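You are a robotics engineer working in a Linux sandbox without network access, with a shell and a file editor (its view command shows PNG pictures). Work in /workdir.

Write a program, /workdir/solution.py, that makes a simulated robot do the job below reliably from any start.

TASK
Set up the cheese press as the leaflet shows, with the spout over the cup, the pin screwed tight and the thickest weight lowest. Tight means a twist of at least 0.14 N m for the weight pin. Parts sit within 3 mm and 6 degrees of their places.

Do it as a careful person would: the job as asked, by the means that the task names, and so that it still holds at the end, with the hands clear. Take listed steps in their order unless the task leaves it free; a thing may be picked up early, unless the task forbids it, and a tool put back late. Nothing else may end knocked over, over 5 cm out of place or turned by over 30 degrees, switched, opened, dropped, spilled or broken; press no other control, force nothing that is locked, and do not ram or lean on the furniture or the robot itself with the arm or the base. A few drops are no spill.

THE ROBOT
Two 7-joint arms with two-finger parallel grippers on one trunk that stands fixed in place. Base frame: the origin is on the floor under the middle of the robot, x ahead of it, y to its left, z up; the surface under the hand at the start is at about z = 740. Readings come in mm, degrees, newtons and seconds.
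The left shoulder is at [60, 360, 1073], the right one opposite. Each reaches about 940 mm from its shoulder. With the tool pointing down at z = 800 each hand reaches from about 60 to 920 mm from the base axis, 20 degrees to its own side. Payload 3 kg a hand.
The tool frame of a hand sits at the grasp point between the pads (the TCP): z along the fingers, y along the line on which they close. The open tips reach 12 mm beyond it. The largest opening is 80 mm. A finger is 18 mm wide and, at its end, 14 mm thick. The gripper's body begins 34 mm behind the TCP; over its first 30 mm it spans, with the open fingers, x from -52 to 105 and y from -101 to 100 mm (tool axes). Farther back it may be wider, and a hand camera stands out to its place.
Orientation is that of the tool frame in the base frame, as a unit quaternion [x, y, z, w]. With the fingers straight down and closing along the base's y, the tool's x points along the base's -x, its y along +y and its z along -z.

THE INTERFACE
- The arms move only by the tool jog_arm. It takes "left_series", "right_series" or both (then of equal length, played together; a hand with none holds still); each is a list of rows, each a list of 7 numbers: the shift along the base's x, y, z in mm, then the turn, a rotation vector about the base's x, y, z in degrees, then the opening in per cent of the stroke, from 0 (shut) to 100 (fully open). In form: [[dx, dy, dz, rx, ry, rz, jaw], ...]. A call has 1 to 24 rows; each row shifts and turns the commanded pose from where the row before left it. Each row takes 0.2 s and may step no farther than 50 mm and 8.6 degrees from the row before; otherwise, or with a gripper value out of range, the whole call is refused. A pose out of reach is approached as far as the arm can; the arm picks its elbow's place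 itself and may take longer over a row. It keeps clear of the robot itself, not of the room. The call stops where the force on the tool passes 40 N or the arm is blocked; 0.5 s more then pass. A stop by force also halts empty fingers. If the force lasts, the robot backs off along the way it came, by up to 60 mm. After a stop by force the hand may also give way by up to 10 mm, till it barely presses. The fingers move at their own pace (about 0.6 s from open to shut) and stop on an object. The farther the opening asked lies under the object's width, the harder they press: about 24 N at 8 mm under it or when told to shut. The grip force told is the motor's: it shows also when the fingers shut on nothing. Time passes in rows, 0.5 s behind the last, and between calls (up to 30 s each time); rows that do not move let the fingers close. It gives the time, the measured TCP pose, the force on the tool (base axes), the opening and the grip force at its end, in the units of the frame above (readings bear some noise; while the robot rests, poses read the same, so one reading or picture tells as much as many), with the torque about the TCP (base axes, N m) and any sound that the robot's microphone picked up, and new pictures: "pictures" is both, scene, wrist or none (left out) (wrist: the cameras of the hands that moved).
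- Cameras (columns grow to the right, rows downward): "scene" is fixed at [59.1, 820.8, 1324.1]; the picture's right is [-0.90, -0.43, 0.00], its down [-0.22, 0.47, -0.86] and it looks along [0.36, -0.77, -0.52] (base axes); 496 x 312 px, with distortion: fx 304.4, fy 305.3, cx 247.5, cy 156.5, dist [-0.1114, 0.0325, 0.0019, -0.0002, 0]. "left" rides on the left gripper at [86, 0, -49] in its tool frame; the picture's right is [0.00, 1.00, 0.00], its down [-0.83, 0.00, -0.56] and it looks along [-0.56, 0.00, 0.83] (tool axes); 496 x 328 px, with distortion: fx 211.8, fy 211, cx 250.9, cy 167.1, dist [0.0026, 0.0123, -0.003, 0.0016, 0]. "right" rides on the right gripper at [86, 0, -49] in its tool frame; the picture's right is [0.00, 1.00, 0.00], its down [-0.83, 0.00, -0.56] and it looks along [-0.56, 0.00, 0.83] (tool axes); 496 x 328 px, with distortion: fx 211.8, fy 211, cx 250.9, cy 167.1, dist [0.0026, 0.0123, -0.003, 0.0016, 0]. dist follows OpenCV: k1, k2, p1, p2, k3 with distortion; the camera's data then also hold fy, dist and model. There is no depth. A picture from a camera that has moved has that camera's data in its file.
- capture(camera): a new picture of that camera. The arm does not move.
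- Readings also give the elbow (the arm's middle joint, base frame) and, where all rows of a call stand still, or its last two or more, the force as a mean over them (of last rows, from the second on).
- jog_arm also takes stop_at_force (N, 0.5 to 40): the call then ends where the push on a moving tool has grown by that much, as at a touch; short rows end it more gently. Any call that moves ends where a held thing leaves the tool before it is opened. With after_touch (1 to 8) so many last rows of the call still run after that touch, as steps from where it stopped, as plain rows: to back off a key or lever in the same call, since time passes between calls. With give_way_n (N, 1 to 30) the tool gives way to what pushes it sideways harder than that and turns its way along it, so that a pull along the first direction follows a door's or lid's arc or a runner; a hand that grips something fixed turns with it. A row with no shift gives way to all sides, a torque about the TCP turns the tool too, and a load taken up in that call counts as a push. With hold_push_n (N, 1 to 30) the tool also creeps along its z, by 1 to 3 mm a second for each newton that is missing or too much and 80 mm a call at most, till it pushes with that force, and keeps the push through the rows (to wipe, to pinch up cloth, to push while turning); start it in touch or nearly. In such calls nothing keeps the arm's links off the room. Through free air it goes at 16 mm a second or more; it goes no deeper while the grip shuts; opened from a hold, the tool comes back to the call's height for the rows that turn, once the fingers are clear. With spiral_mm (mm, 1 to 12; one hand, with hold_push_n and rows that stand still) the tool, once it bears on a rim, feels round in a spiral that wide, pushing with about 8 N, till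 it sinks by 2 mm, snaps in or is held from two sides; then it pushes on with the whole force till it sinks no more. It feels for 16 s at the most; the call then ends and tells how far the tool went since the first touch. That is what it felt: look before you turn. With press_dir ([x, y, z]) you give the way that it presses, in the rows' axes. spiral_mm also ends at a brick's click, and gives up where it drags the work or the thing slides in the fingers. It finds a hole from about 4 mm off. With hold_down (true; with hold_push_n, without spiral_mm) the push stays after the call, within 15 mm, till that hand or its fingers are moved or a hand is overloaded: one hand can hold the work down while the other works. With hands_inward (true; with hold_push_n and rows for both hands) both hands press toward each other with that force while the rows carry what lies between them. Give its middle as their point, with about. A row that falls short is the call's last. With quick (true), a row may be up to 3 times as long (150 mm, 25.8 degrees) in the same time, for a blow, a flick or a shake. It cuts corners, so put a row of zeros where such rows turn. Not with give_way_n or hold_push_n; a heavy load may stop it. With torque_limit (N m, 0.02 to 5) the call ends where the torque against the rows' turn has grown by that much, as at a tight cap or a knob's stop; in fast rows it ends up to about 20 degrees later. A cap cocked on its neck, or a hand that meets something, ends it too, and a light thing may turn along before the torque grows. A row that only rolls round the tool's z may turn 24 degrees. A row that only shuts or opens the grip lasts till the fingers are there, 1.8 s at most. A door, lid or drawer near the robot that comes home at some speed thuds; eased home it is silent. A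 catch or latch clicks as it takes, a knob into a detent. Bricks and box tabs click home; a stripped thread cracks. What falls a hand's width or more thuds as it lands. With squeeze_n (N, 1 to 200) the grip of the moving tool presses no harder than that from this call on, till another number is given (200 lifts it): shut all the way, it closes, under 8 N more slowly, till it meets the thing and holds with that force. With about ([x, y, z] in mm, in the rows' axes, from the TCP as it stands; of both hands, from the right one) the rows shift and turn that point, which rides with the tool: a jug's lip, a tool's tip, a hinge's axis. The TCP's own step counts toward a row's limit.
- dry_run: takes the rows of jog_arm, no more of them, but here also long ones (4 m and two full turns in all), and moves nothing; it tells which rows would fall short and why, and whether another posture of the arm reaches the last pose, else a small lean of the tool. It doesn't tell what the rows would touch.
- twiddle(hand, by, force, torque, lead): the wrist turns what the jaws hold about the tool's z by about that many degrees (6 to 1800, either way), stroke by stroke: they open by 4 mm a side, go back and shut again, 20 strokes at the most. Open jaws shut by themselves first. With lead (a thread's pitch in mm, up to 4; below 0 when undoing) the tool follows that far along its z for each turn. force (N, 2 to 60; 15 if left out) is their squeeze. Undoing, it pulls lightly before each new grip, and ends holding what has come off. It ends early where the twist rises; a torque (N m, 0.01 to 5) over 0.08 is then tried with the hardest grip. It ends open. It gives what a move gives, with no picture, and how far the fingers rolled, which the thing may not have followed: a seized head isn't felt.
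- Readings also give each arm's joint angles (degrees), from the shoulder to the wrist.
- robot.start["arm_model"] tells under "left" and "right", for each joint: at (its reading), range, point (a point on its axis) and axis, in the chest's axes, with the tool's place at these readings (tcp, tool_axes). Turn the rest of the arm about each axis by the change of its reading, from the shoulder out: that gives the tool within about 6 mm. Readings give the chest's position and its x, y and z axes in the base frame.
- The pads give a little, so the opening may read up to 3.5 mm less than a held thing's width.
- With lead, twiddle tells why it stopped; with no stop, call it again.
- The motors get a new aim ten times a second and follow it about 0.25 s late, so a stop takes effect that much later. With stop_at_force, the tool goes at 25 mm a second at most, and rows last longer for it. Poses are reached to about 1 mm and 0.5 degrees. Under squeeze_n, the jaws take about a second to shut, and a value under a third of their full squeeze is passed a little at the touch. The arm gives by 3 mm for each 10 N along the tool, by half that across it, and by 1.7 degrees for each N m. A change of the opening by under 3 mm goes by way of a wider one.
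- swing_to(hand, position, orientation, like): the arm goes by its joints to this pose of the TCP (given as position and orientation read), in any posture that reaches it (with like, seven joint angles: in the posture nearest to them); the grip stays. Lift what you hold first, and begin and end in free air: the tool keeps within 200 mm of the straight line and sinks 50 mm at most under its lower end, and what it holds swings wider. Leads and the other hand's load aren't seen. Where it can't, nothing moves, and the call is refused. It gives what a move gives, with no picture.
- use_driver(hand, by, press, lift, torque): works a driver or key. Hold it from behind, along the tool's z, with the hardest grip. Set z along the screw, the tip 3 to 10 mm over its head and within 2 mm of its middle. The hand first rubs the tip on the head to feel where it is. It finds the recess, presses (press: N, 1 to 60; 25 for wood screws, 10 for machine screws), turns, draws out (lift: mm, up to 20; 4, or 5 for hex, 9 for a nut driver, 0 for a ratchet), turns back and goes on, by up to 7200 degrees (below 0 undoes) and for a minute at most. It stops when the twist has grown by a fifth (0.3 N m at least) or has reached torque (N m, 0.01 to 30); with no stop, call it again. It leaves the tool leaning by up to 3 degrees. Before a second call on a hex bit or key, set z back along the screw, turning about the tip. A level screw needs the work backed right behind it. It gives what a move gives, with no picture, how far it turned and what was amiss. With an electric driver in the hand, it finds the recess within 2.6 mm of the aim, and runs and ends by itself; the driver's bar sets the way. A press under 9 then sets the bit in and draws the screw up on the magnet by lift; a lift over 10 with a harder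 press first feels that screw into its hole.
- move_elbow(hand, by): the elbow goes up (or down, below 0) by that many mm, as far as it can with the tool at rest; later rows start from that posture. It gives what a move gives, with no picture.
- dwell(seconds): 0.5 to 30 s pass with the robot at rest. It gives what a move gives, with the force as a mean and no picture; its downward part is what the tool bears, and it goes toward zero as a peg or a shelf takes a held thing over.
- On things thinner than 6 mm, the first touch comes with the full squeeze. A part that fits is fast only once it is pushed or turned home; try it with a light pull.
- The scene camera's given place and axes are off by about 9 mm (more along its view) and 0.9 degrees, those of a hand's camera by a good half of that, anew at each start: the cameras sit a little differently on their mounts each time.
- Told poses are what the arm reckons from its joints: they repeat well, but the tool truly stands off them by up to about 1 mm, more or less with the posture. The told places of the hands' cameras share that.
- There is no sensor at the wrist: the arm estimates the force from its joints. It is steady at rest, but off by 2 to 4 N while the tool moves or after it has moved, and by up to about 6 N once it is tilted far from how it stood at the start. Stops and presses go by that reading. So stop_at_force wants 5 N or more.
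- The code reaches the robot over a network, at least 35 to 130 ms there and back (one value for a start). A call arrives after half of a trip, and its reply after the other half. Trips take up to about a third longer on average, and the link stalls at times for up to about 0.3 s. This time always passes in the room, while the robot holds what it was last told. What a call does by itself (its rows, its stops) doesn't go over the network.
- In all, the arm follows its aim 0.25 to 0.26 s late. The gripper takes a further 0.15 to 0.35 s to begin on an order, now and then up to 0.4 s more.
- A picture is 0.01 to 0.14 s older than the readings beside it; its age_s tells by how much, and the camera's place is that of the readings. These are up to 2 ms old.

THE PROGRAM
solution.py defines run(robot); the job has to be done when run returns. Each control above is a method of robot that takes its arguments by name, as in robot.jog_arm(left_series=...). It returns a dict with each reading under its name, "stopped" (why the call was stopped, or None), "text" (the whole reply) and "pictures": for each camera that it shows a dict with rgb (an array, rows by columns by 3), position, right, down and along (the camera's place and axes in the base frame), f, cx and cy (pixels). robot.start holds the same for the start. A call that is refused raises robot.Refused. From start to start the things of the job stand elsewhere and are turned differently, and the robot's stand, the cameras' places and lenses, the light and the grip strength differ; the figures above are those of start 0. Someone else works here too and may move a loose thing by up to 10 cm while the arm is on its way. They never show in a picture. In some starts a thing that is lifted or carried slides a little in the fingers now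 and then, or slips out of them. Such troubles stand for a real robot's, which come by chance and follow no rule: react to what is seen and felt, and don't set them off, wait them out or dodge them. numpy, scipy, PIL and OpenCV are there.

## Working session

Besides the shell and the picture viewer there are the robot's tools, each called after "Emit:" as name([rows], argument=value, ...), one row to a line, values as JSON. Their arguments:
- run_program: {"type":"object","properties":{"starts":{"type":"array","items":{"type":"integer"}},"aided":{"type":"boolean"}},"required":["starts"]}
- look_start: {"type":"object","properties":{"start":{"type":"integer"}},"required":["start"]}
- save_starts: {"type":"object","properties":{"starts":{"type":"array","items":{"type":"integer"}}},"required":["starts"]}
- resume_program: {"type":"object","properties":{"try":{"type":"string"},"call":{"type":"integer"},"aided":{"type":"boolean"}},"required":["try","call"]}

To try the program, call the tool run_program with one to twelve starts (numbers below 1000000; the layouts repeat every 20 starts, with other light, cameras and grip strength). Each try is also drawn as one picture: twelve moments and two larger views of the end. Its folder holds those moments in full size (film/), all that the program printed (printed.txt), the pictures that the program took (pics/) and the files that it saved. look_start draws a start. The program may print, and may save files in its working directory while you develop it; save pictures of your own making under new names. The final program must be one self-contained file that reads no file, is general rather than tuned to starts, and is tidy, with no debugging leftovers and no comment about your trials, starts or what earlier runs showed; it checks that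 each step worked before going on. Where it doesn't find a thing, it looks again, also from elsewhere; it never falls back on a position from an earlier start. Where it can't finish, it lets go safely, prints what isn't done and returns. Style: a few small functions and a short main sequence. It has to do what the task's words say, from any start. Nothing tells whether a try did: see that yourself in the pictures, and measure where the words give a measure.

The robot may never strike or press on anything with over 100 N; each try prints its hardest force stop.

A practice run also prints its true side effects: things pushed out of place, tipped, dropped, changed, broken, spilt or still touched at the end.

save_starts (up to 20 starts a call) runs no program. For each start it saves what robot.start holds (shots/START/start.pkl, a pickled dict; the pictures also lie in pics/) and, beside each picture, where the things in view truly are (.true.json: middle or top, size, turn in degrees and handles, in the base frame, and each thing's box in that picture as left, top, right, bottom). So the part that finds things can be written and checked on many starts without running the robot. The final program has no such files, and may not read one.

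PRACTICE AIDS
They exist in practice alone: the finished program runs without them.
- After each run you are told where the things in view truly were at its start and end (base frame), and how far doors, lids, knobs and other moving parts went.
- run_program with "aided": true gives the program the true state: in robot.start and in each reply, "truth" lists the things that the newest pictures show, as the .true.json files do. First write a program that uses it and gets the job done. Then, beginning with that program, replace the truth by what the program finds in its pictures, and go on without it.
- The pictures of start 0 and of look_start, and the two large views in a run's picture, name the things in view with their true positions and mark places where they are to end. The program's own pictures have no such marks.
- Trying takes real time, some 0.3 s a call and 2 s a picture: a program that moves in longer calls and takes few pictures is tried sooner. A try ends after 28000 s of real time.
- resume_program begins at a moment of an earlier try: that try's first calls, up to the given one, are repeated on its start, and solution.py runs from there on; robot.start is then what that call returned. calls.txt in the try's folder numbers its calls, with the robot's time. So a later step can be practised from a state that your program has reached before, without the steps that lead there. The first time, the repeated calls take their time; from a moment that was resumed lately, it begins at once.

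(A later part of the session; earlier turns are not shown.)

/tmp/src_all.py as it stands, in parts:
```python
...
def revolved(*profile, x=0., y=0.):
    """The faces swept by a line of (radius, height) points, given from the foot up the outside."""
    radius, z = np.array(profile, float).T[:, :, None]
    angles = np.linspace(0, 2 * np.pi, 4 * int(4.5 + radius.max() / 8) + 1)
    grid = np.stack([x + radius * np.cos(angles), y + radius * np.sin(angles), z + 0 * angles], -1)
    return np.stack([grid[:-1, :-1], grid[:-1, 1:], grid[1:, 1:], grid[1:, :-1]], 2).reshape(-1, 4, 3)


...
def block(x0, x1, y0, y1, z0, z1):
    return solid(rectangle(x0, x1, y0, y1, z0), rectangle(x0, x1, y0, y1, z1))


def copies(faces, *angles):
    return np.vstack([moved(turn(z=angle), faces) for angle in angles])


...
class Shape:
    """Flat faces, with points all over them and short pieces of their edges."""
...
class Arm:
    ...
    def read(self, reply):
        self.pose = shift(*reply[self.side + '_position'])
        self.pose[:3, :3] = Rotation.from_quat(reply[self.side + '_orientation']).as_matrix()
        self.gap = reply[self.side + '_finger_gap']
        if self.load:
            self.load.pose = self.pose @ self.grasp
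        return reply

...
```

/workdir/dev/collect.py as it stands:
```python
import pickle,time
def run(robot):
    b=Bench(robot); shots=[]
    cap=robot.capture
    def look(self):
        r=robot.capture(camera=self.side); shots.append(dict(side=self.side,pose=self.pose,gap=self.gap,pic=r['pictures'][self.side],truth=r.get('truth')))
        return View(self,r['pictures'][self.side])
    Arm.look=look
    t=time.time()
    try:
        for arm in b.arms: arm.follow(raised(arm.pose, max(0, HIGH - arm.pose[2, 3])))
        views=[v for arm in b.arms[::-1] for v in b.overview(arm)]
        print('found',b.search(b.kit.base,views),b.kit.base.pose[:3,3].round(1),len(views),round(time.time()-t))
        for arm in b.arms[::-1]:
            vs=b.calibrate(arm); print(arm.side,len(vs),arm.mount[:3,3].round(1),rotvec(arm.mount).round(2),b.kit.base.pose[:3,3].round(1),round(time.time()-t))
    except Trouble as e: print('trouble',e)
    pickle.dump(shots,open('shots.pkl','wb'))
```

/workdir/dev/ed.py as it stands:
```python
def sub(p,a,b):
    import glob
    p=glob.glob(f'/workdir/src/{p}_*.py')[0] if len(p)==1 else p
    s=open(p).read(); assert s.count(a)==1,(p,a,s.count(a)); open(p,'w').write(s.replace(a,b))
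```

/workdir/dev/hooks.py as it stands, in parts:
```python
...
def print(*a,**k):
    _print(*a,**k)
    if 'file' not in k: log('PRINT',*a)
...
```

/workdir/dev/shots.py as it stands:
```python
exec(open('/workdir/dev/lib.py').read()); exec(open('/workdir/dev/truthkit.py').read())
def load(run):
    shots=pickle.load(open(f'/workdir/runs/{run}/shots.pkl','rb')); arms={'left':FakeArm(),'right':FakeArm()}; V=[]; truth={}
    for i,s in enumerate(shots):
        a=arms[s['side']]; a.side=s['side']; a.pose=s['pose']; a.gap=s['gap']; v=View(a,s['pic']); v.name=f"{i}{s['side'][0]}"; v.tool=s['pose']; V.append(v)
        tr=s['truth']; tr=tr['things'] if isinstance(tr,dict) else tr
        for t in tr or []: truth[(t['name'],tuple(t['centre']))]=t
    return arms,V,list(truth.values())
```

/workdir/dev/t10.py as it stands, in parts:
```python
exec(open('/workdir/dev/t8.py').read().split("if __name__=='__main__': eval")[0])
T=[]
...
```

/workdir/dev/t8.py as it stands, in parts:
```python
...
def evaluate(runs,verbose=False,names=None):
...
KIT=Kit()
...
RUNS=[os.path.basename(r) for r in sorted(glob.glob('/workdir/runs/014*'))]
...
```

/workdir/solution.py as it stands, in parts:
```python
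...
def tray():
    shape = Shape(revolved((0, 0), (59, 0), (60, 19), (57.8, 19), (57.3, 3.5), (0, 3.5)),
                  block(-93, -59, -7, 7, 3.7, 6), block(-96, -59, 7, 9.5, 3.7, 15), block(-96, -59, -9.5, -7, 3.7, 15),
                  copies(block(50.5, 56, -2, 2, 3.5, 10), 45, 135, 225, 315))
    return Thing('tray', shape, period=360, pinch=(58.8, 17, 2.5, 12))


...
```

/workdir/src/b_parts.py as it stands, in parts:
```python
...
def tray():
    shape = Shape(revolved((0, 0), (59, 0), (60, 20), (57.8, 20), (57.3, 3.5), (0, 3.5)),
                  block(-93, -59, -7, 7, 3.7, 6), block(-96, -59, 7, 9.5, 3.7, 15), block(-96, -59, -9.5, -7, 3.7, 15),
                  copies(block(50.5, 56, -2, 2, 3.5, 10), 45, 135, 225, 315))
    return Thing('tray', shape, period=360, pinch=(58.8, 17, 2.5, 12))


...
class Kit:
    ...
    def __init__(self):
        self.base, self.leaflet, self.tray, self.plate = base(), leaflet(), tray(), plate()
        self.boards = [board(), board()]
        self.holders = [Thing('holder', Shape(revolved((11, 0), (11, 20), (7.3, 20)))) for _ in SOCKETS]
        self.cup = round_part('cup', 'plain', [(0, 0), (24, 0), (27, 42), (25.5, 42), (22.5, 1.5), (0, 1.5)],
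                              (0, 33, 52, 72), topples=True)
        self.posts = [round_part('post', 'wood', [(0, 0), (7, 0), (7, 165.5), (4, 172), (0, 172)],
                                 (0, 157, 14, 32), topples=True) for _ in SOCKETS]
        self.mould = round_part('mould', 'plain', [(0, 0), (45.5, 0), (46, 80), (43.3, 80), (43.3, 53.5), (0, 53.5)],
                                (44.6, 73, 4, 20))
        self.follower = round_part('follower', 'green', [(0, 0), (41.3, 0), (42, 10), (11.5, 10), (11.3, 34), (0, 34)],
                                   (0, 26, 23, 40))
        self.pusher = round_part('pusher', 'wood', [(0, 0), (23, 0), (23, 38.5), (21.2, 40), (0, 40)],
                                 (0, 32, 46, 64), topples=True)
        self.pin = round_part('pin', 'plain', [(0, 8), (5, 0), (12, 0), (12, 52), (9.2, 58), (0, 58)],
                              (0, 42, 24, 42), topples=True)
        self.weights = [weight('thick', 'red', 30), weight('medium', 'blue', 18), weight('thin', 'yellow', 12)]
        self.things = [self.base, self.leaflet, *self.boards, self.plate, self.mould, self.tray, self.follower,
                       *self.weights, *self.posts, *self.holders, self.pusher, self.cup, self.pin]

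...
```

```bash
cd /workdir && cat dev/hooks.py dev/t8.py dev/ed.py dev/build.sh dev/st.py dev/lib.py; ls; ls dev; ls tries 2>/dev/null | tail -30
```

```text
# ---------------------------------------------------------------- dev hooks
import pickle,time,os
np.set_printoptions(precision=1,suppress=True,linewidth=200)
NAMES={'base':'press base','tray':'drip tray','mould':'filled cheese mould','follower':'mould follower','pusher':'pusher block','plate':'press plate','pin':'weight pin','cup':'whey cup','post':'guide post','thick weight':'thick weight','medium weight':'medium weight','thin weight':'thin weight','board':'parts board','leaflet':'leaflet'}
class D: t0=time.time(); calls=0; truth=None; log=None; shots=[]; bench=None; simt=0; spent=0
def log(*a):
    if D.log is None: D.log=open('log.txt','w')
    print(f'[{D.calls} {D.simt:.0f}s {time.time()-D.t0:.0f}r]',*a,file=D.log,flush=True)
def show(p): return 'None' if p is None else f"{p[:3,3]} h{heading(p):.1f} t{tilt(p):.1f}"
def vs_truth(t):
    c=[x for x in D.truth or [] if x['name']==NAMES.get(t.name)]
    if not c or t.pose is None: return ''
    m=moved(t.pose,t.shape.middle[None])[0]; x=min(c,key=lambda x:length((m-x['centre'])[:2]))
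    return f"err={m-x['centre']} tilt {x['tilt']}"+(f" yaw {wrapped(heading(t.pose)-90-x['yaw'],t.period):.1f}" if t.period else '')
class Spy:
    def __init__(s,r): s._r=r; s.start=r.start; s.Refused=r.Refused
    def __getattr__(s,name):
        f=getattr(s._r,name)
        def g(**k):
            t=time.time(); r=f(**k); D.spent+=time.time()-t; D.calls+=1; D.simt=r.get('time',D.simt)
            if name=='capture':
                tr=r.get('truth'); D.truth=tr['things'] if isinstance(tr,dict) else tr; D.pic=r['pictures'][k['camera']]
            side=k.get('hand') or ('left' if 'left_series' in k else 'right')
            if name!='capture' and (r.get('stopped') or name!='jog_arm' or 'spiral_mm' in k or 'torque_limit' in k or 'sound' in r['text'].lower()):
                log('  ',name,{a:b for a,b in k.items() if 'series' not in a},'STOP',r.get('stopped'),r[side+'_position'],'F',r[side+'_force'],'T',r[side+'_torque'],'gap',r[side+'_finger_gap'],' | '.join(l for l in r['text'].split('\n') if not l.startswith(('left_','right_','time','chest')))[:400])
            D.last=r
            return r
        return g
def wrap(owner,name,after,before=None):
    f=owner[name] if isinstance(owner,dict) else getattr(owner,name)
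    def g(*a,**k):
        b=before(*a,**k) if before else None
        r=f(*a,**k); after(r,b,*a,**k); return r
    if isinstance(owner,dict): owner[name]=g
    else: setattr(owner,name,g)
def state(b): return dict(things=[(t.pose,t.sure) for t in b.kit.things],press=[b.kit.things.index(t) for t in b.press],mounts=[a.mount for a in b.arms],openings=[a.opening for a in b.arms])
def _look(v,g0,arm):
    b=D.bench; D.shots.append(dict(call=D.calls,side=arm.side,pose=arm.pose,gap=arm.gap,pic=D.pic,truth=D.truth,state=state(b),load=b.kit.things.index(arm.load) if arm.load else None,grasp0=g0))
    if arm.load:
        d=arm.grasp@inverse(g0); v.mask_fingers(); sh=agreement(arm.load,arm.load.pose,[v]); v.mask(arm.load.shape.faces,arm.load.pose)
        log(f'  #{len(D.shots)-1} inhand',arm.load.name,'d',d[:3,3],rotvec(d),'%.2f %d'%sh,vs_truth(arm.load))
wrap(Arm,'look',_look,lambda arm:arm.grasp)
wrap(Bench,'confirm',lambda r,p,b,t,vs:log(f'  #{len(D.shots)-1} confirm',t.name,r,show(t.pose),'d',(t.pose-p)[:3,3],'%.2f %d'%agreement(t,t.pose,vs[-1:],b.others(t)),vs_truth(t)),lambda b,t,vs:t.pose)
wrap(Bench,'search',lambda r,p,b,t,vs,*a,**k:log('  search',t.name,len(vs),r,show(t.pose),'%.2f %d'%agreement(t,t.pose,vs,b.others(t)) if r else '',vs_truth(t)))
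wrap(Bench,'calibrate',lambda r,p,b,arm:log('calibrated',arm.side,len(r),arm.mount[:3,3],rotvec(arm.mount).round(2).tolist(),show(b.kit.base.pose)))
wrap(Bench,'approach',lambda r,p,b,arm,t,aim,h:r or log('  approach again'))
wrap(Arm,'take',lambda r,p,arm,part:log('  took',part.name,arm.gap))
wrap(Arm,'insert',lambda r,p,arm,goal,e:log('  inserted',r,'off',(arm.pose-goal)[:3,3],'F',D.last[arm.side+'_force']))
wrap(globals(),'plan',lambda r,p,b,s:log(' plan',s.part.name,'direct' if r[0] is s else 'VIA '+show(r[0].goal()),r[1].side,'pitch %.0f'%tilt(r[2]@DOWN)))
def _placed(r,p,b,arm,s):
    off=inverse(s.support.pose@s.seat)@s.part.pose; log(' placed',s.part.name,show(off),s.met())
wrap(globals(),'place',_placed)
def _persist(b,s):
    log('STEP',s.part.name,f'(robot calls took {D.spent:.0f}r)'); pickle.dump(dict(state(b),start={k:v for k,v in b.robot.start.items() if k!='pictures'}),open(f'state_{D.calls}.pkl','wb'))
wrap(globals(),'persist',lambda *a:None,_persist)
_print=print
def print(*a,**k):
    _print(*a,**k)
    if 'file' not in k: log('PRINT',*a)
_init=Bench.__init__
def _bench(self,robot): D.bench=self; _init(self,robot)
Bench.__init__=_bench
_run=run
RESUME=None
def run(robot):
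    spy=Spy(robot)
    if RESUME:
        st=pickle.load(open(RESUME,'rb')); spy.start={**st['start'],**robot.start}; D.calls=int(RESUME.split('_')[-1][:-4])
        def survey(b):
            for t,(p,s) in zip(b.kit.things,st['things']): t.pose,t.sure=p,s
            b.press=[b.kit.things[i] for i in st['press']]
            for a,m,o in zip(b.arms,st['mounts'],st['openings']): a.mount,a.opening=m,o
        Bench.survey=survey
        P=persist
        globals()['persist']=lambda b,s:None if s.part in b.press else P(b,s)
    try: _run(spy)
    finally:
        log('END',f'(robot calls took {D.spent:.0f}r)'); pickle.dump(D.shots,open('shots.pkl','wb'))
exec(open('/workdir/dev/replay.py').read())
def evaluate(runs,verbose=False,names=None):
  R={}
  for run in runs:
    S=shots_of(run); last=None
    for i,s in enumerate(S):
        if s['load'] is None: last=None; continue
        if names and KIT.things[s['load']].name not in names: continue
        B,v=scene2(S,i); t=B.arms[0].load
        if last!=s['load']: g,vs=s['grasp0'],[]
        last=s['load']
        g2,vs=refit_grasp(t,g,vs[-2:]+[prep(B,v).from_tool()]); d=g2@inverse(g); g=g2
        pose=v.tool@g; m=middle(t,pose)
        c=[x for x in s['truth'] or [] if x['name']==NAMES[t.name]]
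        if not c: continue
        x=min(c,key=lambda x:length(m-x['centre'])); e=m-x['centre']
        final=i+1<len(S) and (S[i+1]['load'] is None or S[i+1]['pose'][2,3]>s['pose'][2,3])
        if final: R.setdefault(t.name,[]).append(np.r_[e,length(rotvec(d)),(e-base_err(B,v,s))@v.tool[:3,:3],agreement(t,g,[v.from_tool()])[0]])
        if verbose: print(run,i,t.name,len(vs),'d',d[:3,3],rotvec(d),'err',e,'*' if final else '')
  for k,e in R.items(): e=np.array(e); print(f'{k:14s} n={len(e)} rms xy {np.sqrt((e[:,:2]**2).sum(1).mean()):.2f} max {length(e[:,:2]).max():.2f} z {e[:,2].mean():.2f}+-{e[:,2].std():.2f} last turn {np.sort(e[:,3])[-3:]} tool bias {e[:,4:7].mean(0)} sd {e[:,4:7].std(0)} share {e[:,7].mean():.2f}')
KIT=Kit()
def base_err(B,v,s):
    c=[x for x in s['truth'] if x['name']=='press base']; b=B.kit.base
    return middle(b,b.pose)-c[0]['centre'] if c else 0
def scene2(shots,i):
    s=shots[i]; B=Bench.__new__(Bench); B.kit=kit=KIT; st=s['state']
    for t,(p,u) in zip(kit.things,st['things']): t.pose,t.sure=p,u
    B.press=[kit.things[k] for k in st['press']]
    a=FakeArm(); a.mount=st['mounts'][s['side']=='left']; a.pose=s['pose']; a.gap=s['gap']; a.load=kit.things[s['load']] if s['load'] is not None else None; a.side=s['side']; B.arms=[a]
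    v=View(a,s['pic']); v.name=f"#{i}{s['side'][0]}"; v.truth=s['truth']; return B,v
def prep(B,v): return v
RUNS=[os.path.basename(r) for r in sorted(glob.glob('/workdir/runs/014*'))]
if __name__=='__main__': evaluate(sys.argv[1:] or RUNS)
def sub(p,a,b):
    import glob
    p=glob.glob(f'/workdir/src/{p}_*.py')[0] if len(p)==1 else p
    s=open(p).read(); assert s.count(a)==1,(p,a,s.count(a)); open(p,'w').write(s.replace(a,b))
#!/bin/sh
# usage: build.sh [extra files]
cd /workdir && cat src/[a-z]_*.py "$@" > solution.py && python3 -m py_compile solution.py && wc -l solution.py
exec(open('/workdir/dev/replay.py').read())
def bench_at(path):
    st=pickle.load(open(path,'rb')); B=Bench(types.SimpleNamespace(start=st['start'])); kit=B.kit
    for t,(p,s) in zip(kit.things,st['things']): t.pose,t.sure=p,s
    B.press=[kit.things[i] for i in st['press']]; return B
def states(run): return sorted(glob.glob(f'/workdir/runs/{run}/state_*.pkl'),key=lambda f:int(f.split('_')[-1][:-4]))
if __name__=='__main__':
  for f in states(sys.argv[1]):
    B=bench_at(f); kit=B.kit; H=B.heights(kit.pin); stop=spare_steps(B,kit.pin)[0]
    c,a,g=best_grip(B.arms,kit.pin,kit.pin.pose,stop.goal(),H); print(f,len(B.press),c,a and a.side,g is not None and tilt(g@DOWN))
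import pickle,types,time,glob,json,sys,os
src=''.join(open(f).read() for f in sorted(glob.glob('/workdir/src/[a-z]_*.py')) if os.path.basename(f)[0]<=os.environ.get('UPTO','z'))
exec(compile(src,'/tmp/src_all.py','exec')); open('/tmp/src_all.py','w').write(src)
from PIL import Image
np.set_printoptions(precision=2,suppress=True,linewidth=200)
NOM=None
def nominal():
    s=pickle.load(open('/workdir/shots/0/start.pkl','rb')); p=s['pictures']['right']
    T=shift(*s['right_position']); T[:3,:3]=Rotation.from_quat(s['right_orientation']).as_matrix()
    C=shift(*p['position']); C[:3,:3]=np.transpose([p['right'],p['down'],p['along']]); return inverse(T)@C
NOM=nominal()
class FakeArm:
    def __init__(s,c=np.zeros(6)): s.mount=nudge(c); s.gap=80
def oldview(f,arm,gap=80):
    r=pickle.load(open(f,'rb')); p=list(r['pictures'].values())[0]
    C=shift(*p['position']); C[:3,:3]=np.transpose([p['right'],p['down'],p['along']])
    arm.pose=C@inverse(NOM); arm.gap=gap; v=View(arm,p); v.name=os.path.basename(f); v.truth=r.get('truth'); return v
def overlay(v,items,others=(),sc=2,mask=True,crop=None):
    im=cv2.resize(np.clip(v.image,0,255).astype('u1'),None,fx=sc,fy=sc,interpolation=cv2.INTER_CUBIC)
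    if mask:
        m=cv2.resize(v.open,None,fx=sc,fy=sc,interpolation=cv2.INTER_NEAREST); cs,_=cv2.findContours(m,cv2.RETR_LIST,cv2.CHAIN_APPROX_NONE); cv2.drawContours(im,cs,-1,(255,0,255),1)
    U=[]
    for t,pose in items:
        m,s=v.outline(t,pose,[o for o in others if o is not t])
        if not len(m): continue
        ok=v.edges_near(m,s,pose,1)[3]; u=v.project(m,pose); U.append(u)
        for a,k in zip(u,ok):
            x,y=((a+.5)*sc-.5).round().astype(int); im[y:y+2,x:x+2]=(0,255,0) if k else (255,0,0)
    if crop:
        c=(np.vstack(U).mean(0)*sc).astype(int) if U else np.array([100,100]); im=np.pad(im,((crop,crop),(crop,crop),(0,0)))[c[1]+crop//2:c[1]+crop//2+crop,c[0]+crop//2:c[0]+crop//2+crop]
    im=np.ascontiguousarray(im[::-1,::-1]); cv2.putText(im,getattr(v,'name',''),(3,12),0,.45,(255,255,0)); return im
def sheet(T,cols,name='v'):
    T=list(T)
    while len(T)%cols: T.append(T[0]*0)
    Image.fromarray(np.vstack([np.hstack(T[i:i+cols]) for i in range(0,len(T),cols)])).save(f'/workdir/pics/{name}.png')
def show(p): return f"{p[:3,3]} h{heading(p):.1f} t{tilt(p):.1f}"
__pycache__
dev
pics
runs
shots
solution.py
src
start0
survey.py
survey.txt
survey2.py
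base0.py
base1.py
build.sh
collect.py
ed.py
hooks.py
lib.py
m1.py
m2.py
m3.py
meas.py
old_arm.py
replay.py
sheet.py
shots.py
st.py
t1.py
t10.py
t2.py
t3.py
t4.py
t5.py
t6.py
t7.py
t8.py
t9.py
t_ik.py
t_plan.py
truthkit.py
tune.py
```

```bash
cd /workdir && export OMP_NUM_THREADS=1 && cat dev/replay.py | head -40 && cat > dev/t11.py <<'EOF'
exec(open('/workdir/dev/t8.py').read().replace("if __name__=='__main__'","if 0"))
k=sys.argv[1]
if k=='cup':
  for r0,r1,i1,i0 in [(23.8,26.7,25.4,22.4),(23.3,26.7,25.4,22.),(23.3,26.4,25.1,22.),(23.,26.4,25.1,21.7),(23.8,26.4,25.1,22.4)]:
    KIT.cup.shape=Shape(revolved((0,0),(r0,0),(r1,42),(i1,42),(i0,1.5),(0,1.5))); print(r0,r1,i1,i0,end=' '); evaluate(RUNS,False,['cup'])
else:
  for r in 6.8,6.6:
    for p in KIT.posts: p.shape=Shape(revolved((0,0),(r,0),(r,165.5),(4,172),(0,172)))
    print(r,end=' '); evaluate(RUNS,False,['post'])
EOF
(python3 dev/t11.py cup > /tmp/a.txt 2>&1 &  python3 dev/t11.py post > /tmp/b.txt 2>&1; wait); cat /tmp/a.txt /tmp/b.txt
```

```text
exec(open('/workdir/dev/shots.py').read())
def shots_of(run): return pickle.load(open(f'/workdir/runs/{run}/shots.pkl','rb'))
def scene(shots,i,mounts=None):
    """bench, view for shot i with the state just after the picture"""
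    s=shots[i]; B=Bench.__new__(Bench); B.kit=kit=Kit(); st=s['state']
    for t,(p,u) in zip(kit.things,st['things']): t.pose,t.sure=p,u
    B.press=[kit.things[k] for k in st['press']]
    a=FakeArm(); a.mount=(mounts or st['mounts'])[s['side']=='left']; a.pose=s['pose']; a.gap=s['gap']; a.load=kit.things[s['load']] if s['load'] is not None else None; a.side=s['side']; B.arms=[a]
    v=View(a,s['pic']); v.name=f"#{i}{s['side'][0]}"; v.truth=s['truth']; return B,v
def zoom(v,items,point,half=45,sc=5,others=(),plain=False):
    c=v.project(np.array([point],float))[0]; im=overlay(v,[] if plain else items,others,sc=sc,mask=False)
    H,W=im.shape[:2]; x,y=int(W-(c[0]+.5)*sc),int(H-(c[1]+.5)*sc); h=half*sc
    im=np.pad(im,((2*h,2*h),(2*h,2*h),(0,0)))[y+h:y+3*h,x+h:x+3*h].copy(); cv2.putText(im,v.name,(3,12),0,.45,(255,255,0)); return im
23.8 26.7 25.4 22.4 cup            n=7 rms xy 1.73 max 2.83 z -0.32+-0.91 last turn [0.35 0.43 1.07] tool bias [-1.14 -0.01  0.22] sd [0.9  0.4  0.71] share 0.77
23.3 26.7 25.4 22.0 cup            n=7 rms xy 1.04 max 1.67 z -0.15+-0.81 last turn [0.12 0.17 0.38] tool bias [-0.5  -0.01  0.02] sd [0.55 0.29 0.57] share 0.80
23.3 26.4 25.1 22.0 cup            n=7 rms xy 1.26 max 2.03 z 0.11+-0.82 last turn [0.29 0.32 0.42] tool bias [-0.19  0.07 -0.23] sd [1.04 0.51 0.65] share 0.76
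23.0 26.4 25.1 21.7 cup            n=7 rms xy 1.07 max 1.70 z 0.33+-0.76 last turn [0.26 0.27 0.42] tool bias [ 0.43  0.06 -0.46] sd [0.83 0.45 0.62] share 0.78
23.8 26.4 25.1 22.4 cup            n=7 rms xy 1.89 max 2.93 z -0.44+-1.10 last turn [0.11 0.44 0.83] tool bias [-1.17 -0.25  0.34] sd [1.05 0.31 0.91] share 0.73
6.8 post           n=28 rms xy 0.97 max 2.05 z 0.33+-0.97 last turn [0.32 0.33 0.41] tool bias [ 0.37  0.07 -0.44] sd [0.82 0.46 0.61] share 0.81
6.6 post           n=28 rms xy 2.15 max 3.55 z 1.28+-1.16 last turn [0.53 0.81 1.09] tool bias [ 2.22  0.03 -1.39] sd [1.11 0.42 0.73] share 0.81
```

```bash
cd /workdir && export OMP_NUM_THREADS=1 && python3 - <<'EOF'
exec(open('/workdir/dev/ed.py').read())
sub('b',"[(0, 0), (24, 0), (27, 42), (25.5, 42), (22.5, 1.5), (0, 1.5)]","[(0, 0), (23.2, 0), (26.7, 42), (25.4, 42), (22, 1.5), (0, 1.5)]")
sub('b',"[(0, 0), (7, 0), (7, 165.5), (4, 172), (0, 172)]","[(0, 0), (6.85, 0), (6.85, 165.5), (4, 172), (0, 172)]")
sub('b',"(59, 0), (60, 20), (57.8, 20), (57.3, 3.5)","(59, 0), (60, 19), (57.8, 19), (57.3, 3.5)")
EOF
cat > dev/t11.py <<'EOF'
exec(open('/workdir/dev/t8.py').read().replace("if __name__=='__main__'","if 0"))
k=sys.argv[1]
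if k=='tray':
  for r0,r1,i1,i0,h in [(59,60,57.8,57.3,19),(58.5,59.7,57.5,57,19),(58.5,60,57.8,56.5,19),(58,60,57.8,56,20),(58.5,59.5,57.3,56.5,20)]:
    KIT.tray.shape=Shape(revolved((0, 0), (r0, 0), (r1, h), (i1, h), (i0, 3.5), (0, 3.5)),
                  block(-93, -59, -7, 7, 3.7, 6), block(-96, -59, 7, 9.5, 3.7, 15), block(-96, -59, -9.5, -7, 3.7, 15),
                  copies(block(50.5, 56, -2, 2, 3.5, 10), 45, 135, 225, 315)); print(r0,r1,i1,i0,h,end=' '); evaluate(RUNS,False,['tray'])
else:
  evaluate(RUNS)
EOF
(python3 dev/t11.py tray > /tmp/a.txt 2>&1 &  python3 dev/t11.py post > /tmp/b.txt 2>&1; wait); cat /tmp/a.txt /tmp/b.txt
```

```text
59 60 57.8 57.3 19 tray           n=8 rms xy 1.32 max 2.28 z 0.91+-0.40 last turn [0.19 0.19 0.26] tool bias [-0.78  0.28 -0.49] sd [0.69 0.59 0.67] share 0.68
58.5 59.7 57.5 57 19 tray           n=8 rms xy 1.19 max 1.79 z 1.25+-0.40 last turn [0.16 0.19 0.24] tool bias [-0.18  0.35 -0.89] sd [0.76 0.43 0.66] share 0.68
58.5 60 57.8 56.5 19 tray           n=8 rms xy 1.11 max 1.65 z 1.32+-0.35 last turn [0.21 0.27 0.28] tool bias [-0.23  0.3  -0.98] sd [0.61 0.4  0.54] share 0.67
58 60 57.8 56 20 tray           n=8 rms xy 1.19 max 1.81 z 0.76+-0.43 last turn [0.27 0.27 0.29] tool bias [-0.41  0.33 -0.39] sd [0.38 0.59 0.65] share 0.63
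58.5 59.5 57.3 56.5 20 tray           n=8 rms xy 1.80 max 2.70 z 0.51+-0.47 last turn [0.14 0.24 0.55] tool bias [-1.2   0.26 -0.01] sd [0.69 1.29 0.96] share 0.59
cup            n=7 rms xy 0.92 max 1.34 z -0.13+-0.82 last turn [0.16 0.23 0.37] tool bias [-0.34 -0.02 -0.  ] sd [0.53 0.29 0.55] share 0.81
post           n=28 rms xy 1.06 max 2.40 z 0.08+-0.93 last turn [0.41 0.42 0.48] tool bias [-0.06  0.08 -0.18] sd [0.77 0.47 0.58] share 0.82
tray           n=8 rms xy 1.32 max 2.28 z 0.91+-0.40 last turn [0.19 0.19 0.26] tool bias [-0.78  0.28 -0.49] sd [0.69 0.59 0.67] share 0.68
mould          n=6 rms xy 1.37 max 2.02 z 0.65+-0.36 last turn [0.28 0.39 0.77] tool bias [-0.18  0.4  -0.38] sd [0.93 0.29 0.44] share 0.78
follower       n=7 rms xy 1.07 max 1.64 z -0.06+-0.48 last turn [0.32 0.45 0.91] tool bias [-0.12  0.58  0.38] sd [0.98 0.74 0.83] share 0.65
pusher         n=6 rms xy 0.86 max 1.23 z -0.10+-0.90 last turn [0.2  0.2  0.39] tool bias [0.1  0.67 0.39] sd [0.9  0.83 1.05] share 0.72
plate          n=6 rms xy 1.20 max 1.77 z 0.32+-0.65 last turn [0.08 0.16 0.3 ] tool bias [-0.36  0.73 -0.08] sd [0.58 0.53 0.36] share 0.69
pin            n=5 rms xy 1.27 max 1.93 z -0.35+-1.07 last turn [0.3  0.39 0.39] tool bias [-0.18 -0.24  0.17] sd [1.5  0.89 0.76] share 0.66
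thick weight   n=5 rms xy 0.89 max 1.21 z -0.25+-0.93 last turn [0.12 0.2  0.86] tool bias [-0.41 -0.32  0.39] sd [0.9  0.47 0.98] share 0.74
medium weight  n=5 rms xy 1.08 max 1.46 z 0.35+-0.44 last turn [0.17 0.18 0.19] tool bias [-0.71  0.12 -0.14] sd [0.42 0.54 0.58] share 0.73
thin weight    n=5 rms xy 1.05 max 1.34 z 0.01+-0.77 last turn [0.12 0.23 0.25] tool bias [-0.5  -0.16  0.24] sd [0.61 0.62 0.95] share 0.69
```

```bash
cd /workdir && python3 - <<'EOF'
exec(open('/workdir/dev/ed.py').read())
sub('b',"(59, 0), (60, 19), (57.8, 19), (57.3, 3.5)","(58.5, 0), (60, 19), (57.8, 19), (56.5, 3.5)")
EOF
ls runs | tail -12; for r in runs/014*; do echo $r; grep -B4 -E ' placed (tray|mould)' $r/log.txt | cut -c1-190; done
```

```text
009_start18
010_start18
011_start18
012_start1
012_start8
013_start18
014_start1
014_start10
014_start12
014_start17
014_start6
014_start8
runs/014_start1
[213 353s 889r]   #53 confirm base True [607.9 -30.6 739. ] h1.8 t0.1 d [ 0.1 -0.1 -0.4] 0.80 1302 err=[ 0.6 -0.7 -1.1] tilt 0 yaw -0.2
[216 357s 899r]    jog_arm {'stop_at_force': 6} STOP stopped in row 7 (left hand): the force on the tool changed by as much as was asked; the commanded pose now lies on the row's line, as fa
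[216 357s 899r]   inserted True off [0.7 0.2 2.4] F [1.1, 0.5, 1.8]
[220 363s 909r]   #54 confirm tray True [607.8 -28.7 791.6] h2.5 t0.0 d [-0.7  1.7  0.3] 0.71 1387 err=[0.8 0.5 1.1] tilt 0 yaw 0.5
[220 363s 909r]  placed tray [0.  2.  2.6] h0.7 t0.1 True
--
[240 394s 976r]   #59 inhand mould d [ 0.2 -0.   0.1] [-0.   0.1 -0.2] 0.89 1191 err=[ 1.2 -0.8  0. ] tilt 0
[240 394s 976r]   #59 confirm tray True [607.8 -27.  791.6] h3.7 t0.0 d [ 0.1 -0.  -0.2] 0.60 1089 err=[0.8 1.9 1.1] tilt 0 yaw 1.7
[244 399s 987r]   inserted True off [-0.2 -0.4 -0.7] F [1.9, -1.4, -1.9]
[248 405s 997r]   #60 confirm mould True [607.5 -27.1 794.3] h-61.6 t0.1 d [ 0.1 -0.1 -0. ] 0.87 934 err=[ 1.5 -1.1  0.3] tilt 0
[248 405s 997r]  placed mould [-0.3 -0.1 -0.7] h-65.3 t0.1 True
runs/014_start10
[202 351s 863r]   #50 confirm board True [ 491.6 -321.7  739.9] h-0.1 t0.0 d [0. 0. 0.] 0.87 133 err=[ -0.4   0.3 -10.1] tilt 0 yaw -0.1
[205 354s 870r]    jog_arm {'stop_at_force': 6} STOP stopped in row 5 (right hand): the force on the tool changed by as much as was asked; the commanded pose now lies on the row's line, as f
[205 354s 870r]   inserted True off [ 0.5 -0.3  1.1] F [0.4, 1.1, -0.5]
[209 360s 882r]   #51 confirm tray True [ 492.1 -232.3  749.4] h179.6 t0.0 d [-0.  -0.4  0.3] 0.79 2279 err=[ 0.1 -0.5  0.9] tilt 0 yaw -0.4
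[209 360s 882r]  placed tray [-0.4  0.6  1.5] h-0.3 t0.0 True
--
[229 392s 950r]   #56 confirm base True [433.7 -65.4 739.9] h-87.3 t0.3 d [-0.2  0.2 -0.3] 0.73 1248 err=[ 0.1 -0.3  0.1] tilt 0 yaw -0.3
[232 396s 958r]    jog_arm {'stop_at_force': 6} STOP stopped in row 7 (right hand): the force on the tool changed by as much as was asked; the commanded pose now lies on the row's line, as f
[232 396s 958r]   inserted True off [ 0.2 -0.1  1.7] F [-0.5, 1.7, -0.3]
[236 401s 969r]   #57 confirm tray True [434.6 -65.8 791.3] h-87.4 t0.0 d [ 0.5 -0.1 -0.6] 0.80 1368 err=[0.7 0.2 0.8] tilt 0 yaw -0.4
[236 401s 969r]  placed tray [0.2 0.8 1.4] h-0.1 t0.3 True
--
[261 442s 1051r]   #63 confirm tray True [430.6 -65.  791.1] h-89.2 t0.0 d [ 0.2  0.1 -0.2] 0.67 1161 err=[-2.7  1.   0.6] tilt 0 yaw -2.2
[265 447s 1065r]    jog_arm {'stop_at_force': 6} STOP stopped in row 2 (left hand): the force on the tool changed by as much as was asked; the commanded pose now lies on the row's line, as f
[265 447s 1065r]   inserted True off [-0.1  0.2  0. ] F [-0.3, 1.7, -2.5]
[269 452s 1075r]   #64 confirm mould True [431.1 -64.6 794.4] h-99.5 t0.1 d [ 0.2  0.1 -0.3] 0.89 1194 err=[-0.8  1.4  0.4] tilt 0
[269 452s 1075r]  placed mould [-0.4  0.6 -0.2] h-10.3 t0.1 True
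runs/014_start12
[186 339s 825r]   #46 confirm board True [ 591.6 -322.6  740. ] h-0.0 t0.0 d [0. 0. 0.] 0.51 633 err=[ -0.4  -0.6 -10. ] tilt 0 yaw -0.0
[189 342s 834r]    jog_arm {'stop_at_force': 6} STOP stopped in row 5 (left hand): the force on the tool changed by as much as was asked; the commanded pose now lies on the row's line, as fa
[189 342s 834r]   inserted True off [ 0.2 -0.1  1.8] F [0.7, 0.6, -0.5]
[193 348s 843r]   #47 confirm tray True [ 501.7 -232.1  749.3] h0.4 t0.1 d [ 0.2  0.6 -0.3] 0.90 1571 err=[-1.3 -2.2  0.8] tilt 0 yaw -0.6
[193 348s 843r]  placed tray [0.1 0.5 1.3] h0.5 t0.1 True
--
[216 391s 932r]   #52 inhand tray d [ 0.  -0.1 -0.4] [ 0.1  0.1 -0. ] 0.82 1279 err=[-0.3  0.3  0.8] tilt 0 yaw -0.2
[216 391s 932r]   #52 confirm base True [651.3 -32.6 740.5] h-0.2 t0.2 d [-0.4 -0.   0.1] 0.66 1757 err=[ 0.2 -0.5  0.6] tilt 0 yaw -0.2
[219 395s 941r]   inserted True off [ 0.1 -0.2  0.6] F [0.7, -0.1, 3.1]
[223 400s 949r]   #53 confirm tray True [652.  -33.7 791.2] h-0.4 t0.1 d [ 0.3 -0.9  0. ] 0.80 1987 err=[-0.  -0.5  0.7] tilt 0 yaw -0.4
[223 400s 949r]  placed tray [ 0.4 -1.   0.7] h-0.2 t0.3 True
--
[250 447s 1043r]   #59 inhand mould d [ 0.8 -0.  -0.1] [-0.  -0.1  1. ] 0.86 1188 err=[-0.3 -2.   0.5] tilt 0
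[250 447s 1043r]   #59 confirm tray True [651.8 -34.9 791.9] h-0.4 t0.0 d [ 0.  -0.1  0.1] 0.86 1059 err=[-0.2 -1.8  1.4] tilt 0 yaw -0.4
[254 452s 1055r]   inserted True off [-0.6 -0.4 -0.7] F [1.0, 0.5, -2.7]
[258 457s 1065r]   #60 confirm mould True [651.2 -35.1 794.8] h-175.5 t0.0 d [0.  0.4 0. ] 0.90 1006 err=[-0.8 -2.1  0.8] tilt 0
[258 457s 1065r]  placed mould [-0.6 -0.2 -0.6] h-175.1 t0.0 True
runs/014_start17
[198 350s 847r]   #50 inhand tray d [ 0.2  0.2 -0.2] [ 0.   0.1 -0.1] 0.77 1451 err=[-1.6 -0.6  0.8] tilt 0 yaw -0.1
[198 350s 847r]   #50 confirm base True [496.4 -81.2 741.1] h0.2 t0.3 d [-0.1 -0.1 -0.1] 0.71 1567 err=[-0.7  0.6  1.2] tilt 0 yaw 0.2
[201 355s 855r]   inserted True off [ 0.2 -0.2  0.8] F [-2.3, -0.6, 1.2]
[205 360s 865r]   #51 confirm tray True [497.4 -80.9 792. ] h0.6 t0.1 d [0.5 0.6 0.1] 0.83 2199 err=[-0.6 -0.1  1.5] tilt 0 yaw -0.4
[205 360s 865r]  placed tray [0.7 0.5 0.9] h0.4 t0.3 True
--
[228 398s 943r]   #57 confirm tray True [497.5 -78.3 790. ] h2.7 t0.1 d [ 0.2 -0.2 -1.4] 0.77 937 err=[-0.5  1.8 -0.5] tilt 0 yaw 1.7
[232 403s 954r]    jog_arm {'stop_at_force': 6} STOP stopped in row 3 (left hand): the force on the tool changed by as much as was asked; the commanded pose now lies on the row's line, as fa
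[232 403s 954r]   inserted True off [-0.1  0.1  1.5] F [-2.3, 0.0, -4.0]
[236 409s 964r]   #58 confirm mould True [497.3 -78.6 795. ] h-27.3 t0.1 d [ 0.1 -0.5 -0.1] 0.90 1019 err=[-0.7  0.3  1. ] tilt 0
[236 409s 964r]  placed mould [-0.3 -0.3  1.5] h-30.0 t0.0 True
runs/014_start6
[214 357s 813r]   #52 inhand tray d [ 0.2 -0.   0.1] [ 0.1 -0.  -0.1] 0.92 1244 err=[-1.1 -0.2  0.6] tilt 0 yaw 0.4
[214 357s 813r]   #52 confirm base True [470.1 -93.7 740.3] h88.3 t0.2 d [-0.1 -0.2 -0.4] 0.79 1803 err=[-0.8  0.1  0.3] tilt 0 yaw -0.7
[217 361s 821r]   inserted True off [-0.2 -0.   1.2] F [-0.6, 0.5, 1.0]
[221 366s 831r]   #53 confirm tray True [470.9 -93.1 792. ] h88.2 t0.0 d [0.7 0.6 0.4] 0.87 2140 err=[-0.7 -0.1  1.5] tilt 0 yaw 0.2
[221 366s 831r]  placed tray [ 0.5 -0.5  1.7] h-0.1 t0.2 True
--
[242 399s 898r]   #58 inhand mould d [-0.5 -0.   0. ] [ 0.1 -0.  -0.5] 0.90 1079 err=[-0.4  0.8  0.7] tilt 0
[242 399s 898r]   #58 confirm tray True [468.2 -93.  791.2] h89.9 t0.0 d [ 0.5 -0.  -0.3] 0.66 1146 err=[-2.8 -0.   0.7] tilt 0 yaw 1.9
[246 404s 907r]   inserted True off [ 0.2 -0.2 -0.2] F [1.3, 2.2, -1.0]
[250 409s 915r]   #59 confirm mould True [468.3 -93.  794.8] h-30.1 t0.1 d [0.1 0.1 0.3] 0.91 1266 err=[-0.6  1.   0.8] tilt 0
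[250 409s 915r]  placed mould [-0.  -0.1  0.2] h-120.0 t0.1 True
runs/014_start8
[200 349s 812r]   #49 confirm base True [705.3  34.6 740.6] h3.0 t0.1 d [-0.  0.  0.] 0.89 1314 err=[1.1 0.8 0.6] tilt 0 yaw 0.0
[203 353s 821r]    jog_arm {'stop_at_force': 6} STOP stopped in row 7 (left hand): the force on the tool changed by as much as was asked; the commanded pose now lies on the row's line, as fa
[203 353s 821r]   inserted True off [1.2 1.  1.6] F [2.4, 1.2, -0.3]
[207 359s 830r]   #50 confirm tray True [705.7  35.2 792. ] h3.5 t0.0 d [-0.8 -0.2 -0.3] 0.84 1742 err=[0.7 0.1 1.5] tilt 0 yaw -0.5
[207 359s 830r]  placed tray [0.3 0.5 1.4] h0.4 t0.1 True
--
[227 394s 902r]   #55 inhand mould d [0.3 0.2 0.3] [ 0.   0.  -0.5] 0.89 1334 err=[1.2 1.1 1.1] tilt 0
[227 394s 903r]   #55 confirm tray True [706.1  37.8 791.9] h5.0 t0.0 d [0.5 0.2 0. ] 0.64 1114 err=[1.1 2.2 1.4] tilt 0 yaw 1.0
[231 399s 913r]   inserted True off [-0.1  0.2 -0.8] F [1.6, 1.8, -3.3]
[235 404s 922r]   #56 confirm mould True [705.6  37.5 794.8] h-79.7 t0.0 d [-0.2 -0.4  0.1] 0.82 1033 err=[0.6 0.5 0.8] tilt 0
[235 404s 922r]  placed mould [-0.5 -0.2 -0.7] h-84.7 t0.0 True
```

```bash
cd /workdir && cat dev/t_plan.py dev/truthkit.py; ls shots | head -50 | tr '\n' ' '; cat dev/t7.py
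```

```text
exec(open('/workdir/dev/lib.py').read()); exec(open('/workdir/dev/truthkit.py').read())
kit=Kit(); J=float(sys.argv[1])
for s in map(int,sys.argv[2:]):
    rng=np.random.default_rng(s)
    rb=types.SimpleNamespace(start=pickle.load(open(f'/workdir/shots/{s}/start.pkl','rb'))); arms=[Arm(rb,'left'),Arm(rb,'right')]
    truth_kit(s,kit); B=kit.base.pose
    if kit.leaflet.pose is None: kit.leaflet.pose=shift(moved(B,kit.base.shape.middle[None])[0,0]+200,B[1,3],740)@turn(z=5)
    socks=sorted(SOCKETS,key=lambda q:-apart(B@shift(*q),kit.posts[0].pose)); posts=sorted(kit.posts,key=lambda p:apart(p.pose,B))
    steps=[(kit.cup,shift(CUP_RING,0,3.5))]+[(p,shift(*q,28)) for p,q in zip(posts,socks)]+[(kit.tray,shift(z=50)),(kit.mould,shift(z=54)),(kit.follower,shift(z=109)),(kit.pusher,shift(z=119)),(kit.plate,shift(z=159)),(kit.pin,shift(z=199))]+[(w,shift(z=z)) for w,z in zip(kit.weights,(190,203,221))]
    t0=time.time(); out=[]
    for part,seat in steps:
        if part.pose is None: out.append(part.name+' unseen'); part.pose=B@seat; continue
        H=Heights(kit.known(part))
        if J and part.name!='post':
            for _ in range(50):
                a=rng.uniform(0,7); P=shift(J*np.cos(a),J*np.sin(a))@part.pose
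                if Heights(kit.known(part,*kit.boards)).at(moved(P,part.shape.sparse),3).max()<=740: P[2,3]=max(P[2,3],H.at(moved(P,part.shape.sparse)).max()); part.pose=P; break
        c,arm,g=best_grip(arms,part,part.pose,B@seat,H)
        out.append(f"{part.name[:5]} "+(f"{c:.1f}{arm.side[0]}/{tilt(g@DOWN):.0f}" if arm else f'NONE{part.pose[:2,3].round()}')); part.pose=B@seat
        if part is kit.pin: part.pose=B@shift(z=193)
    print(s,' '.join(out),round(time.time()-t0),flush=True)
NAMES={'base':'press base','tray':'drip tray','mould':'filled cheese mould','follower':'mould follower','pusher':'pusher block','plate':'press plate','pin':'weight pin','cup':'whey cup','post':'guide post','thick weight':'thick weight','medium weight':'medium weight','thin weight':'thin weight','board':'parts board','leaflet':'leaflet'}
def true_pose(thing,t):
    p=shift(*t['centre'])@turn(z=t['yaw']+90)
    if t['tilt']>45: p=p@turn(z=-90)@turn(x=90)
    m=thing.shape.middle.copy()
    if thing.name=='board': return shift(*t['centre'][:2],740)@turn(z=t['yaw']+90)
    return p@shift(*-m)
def layout(s):
    th={}
    for c in ['scene','left','right']:
        for t in json.load(open(f'/workdir/shots/{s}/pics/000_{c}.true.json'))['things']: th[(t['name'],tuple(t['centre']))]=t
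    return list(th.values())
def truth_kit(s,kit):
    th=layout(s)
    for t in kit.things: t.pose=None
    for t in kit.things:
        c=[x for x in th if x['name']==NAMES.get(t.name)]
        if c: t.pose=true_pose(t,c[0]); th.remove(c[0])
    for h,p in zip(kit.holders,kit.posts): h.pose=p.pose.copy()
    return kit
0 1 10 11 12 13 14 15 16 17 18 19 2 3 4 5 6 7 8 9 exec(open('/workdir/dev/shots.py').read())
def compare(kit,truth):
    out=[]
    for t in kit.things:
        c=[x for x in truth if x['name']==NAMES.get(t.name)]
        if not c: 
            if t.name!='holder': out.append(f'{t.name}: no truth')
            continue
        if t.pose is None: out.append(f'{t.name}: MISSING'); continue
        m=moved(t.pose,t.shape.middle[None])[0]; x=min(c,key=lambda x:length((m-x['centre'])[:2]))
        out.append(f"{t.name:14s} d={m-x['centre']} tilt {tilt(t.pose):.0f}/{x['tilt']} yaw {wrapped(heading(t.pose)-90-x['yaw'],t.period or 1e-3):.1f} "+(f'axis {t.pose[:3,2]}' if tilt(t.pose)>45 else '')+getattr(t,'note',''))
    return out
if __name__=='__main__':
  for run in sys.argv[1:]:
    arms,V,truth=load(run); B=Bench.__new__(Bench); B.kit=kit=Kit(); b=kit.base; B.press=[b]; B.arms=list(arms.values())
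    for a in B.arms: a.load=None
    t0=time.time(); B.search(b,V[:8]); print('base',time.time()-t0)
    for side,vs in (('left',V[8:13]),('right',V[13:18])):
        b.pose[2,3]=TABLE
        b.pose=fit(b,b.pose,vs,[10,10,1,.05,.05,5],reaches=(12,12,8,6,4,3,2,1.5,1.5),calibrate=True)
    B.search_rest(V[:8]+V[8::2])
    for t in kit.known(): t.note=' %.2f %d'%agreement(t,t.pose,V,kit.known(t))
    print(run,time.time()-t0); print('\n'.join(compare(kit,truth)))
    sheet([overlay(v,[(t,t.pose) for t in kit.known()],kit.known(),sc=2) for v in V[:8]],2,'v'+run.split('start')[1])
```

```bash
cd /workdir && ls runs/014_start6 runs/014_start6/film; ls runs/014_start6/pics | tail -5; cat runs/014_start6/printed.txt; tail -3 runs/014_start6/calls.txt | cut -c1-300; ls dev/collect.py; ls runs
```

```text
runs/014_start6:
calls.txt
film
film.png
log.txt
pics
printed.txt
shots.pkl
solution.py
state_111.pkl
state_134.pkl
state_157.pkl
state_191.pkl
state_221.pkl
state_250.pkl
state_281.pkl
state_307.pkl
state_336.pkl
state_377.pkl
state_401.pkl
state_425.pkl
state_46.pkl
state_76.pkl

runs/014_start6/film:
00_0s.png
01_25s.png
02_63s.png
03_117s.png
04_149s.png
05_187s.png
06_262s.png
07_325s.png
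08_403s.png
09_499s.png
10_757s.png
11_884s.png
501_right.png
503_right.json
503_right.png
505_right.json
505_right.png
Not seen in place: tray
458 877.5 s jog_arm
459 882.7 s jog_arm
460 883.5 s jog_arm
dev/collect.py
002_start1
003_start17
004_start17
005_start4
006_start13
007_start18
008_start18
009_start18
010_start18
011_start18
012_start1
012_start8
013_start18
014_start1
014_start10
014_start12
014_start17
014_start6
014_start8
```

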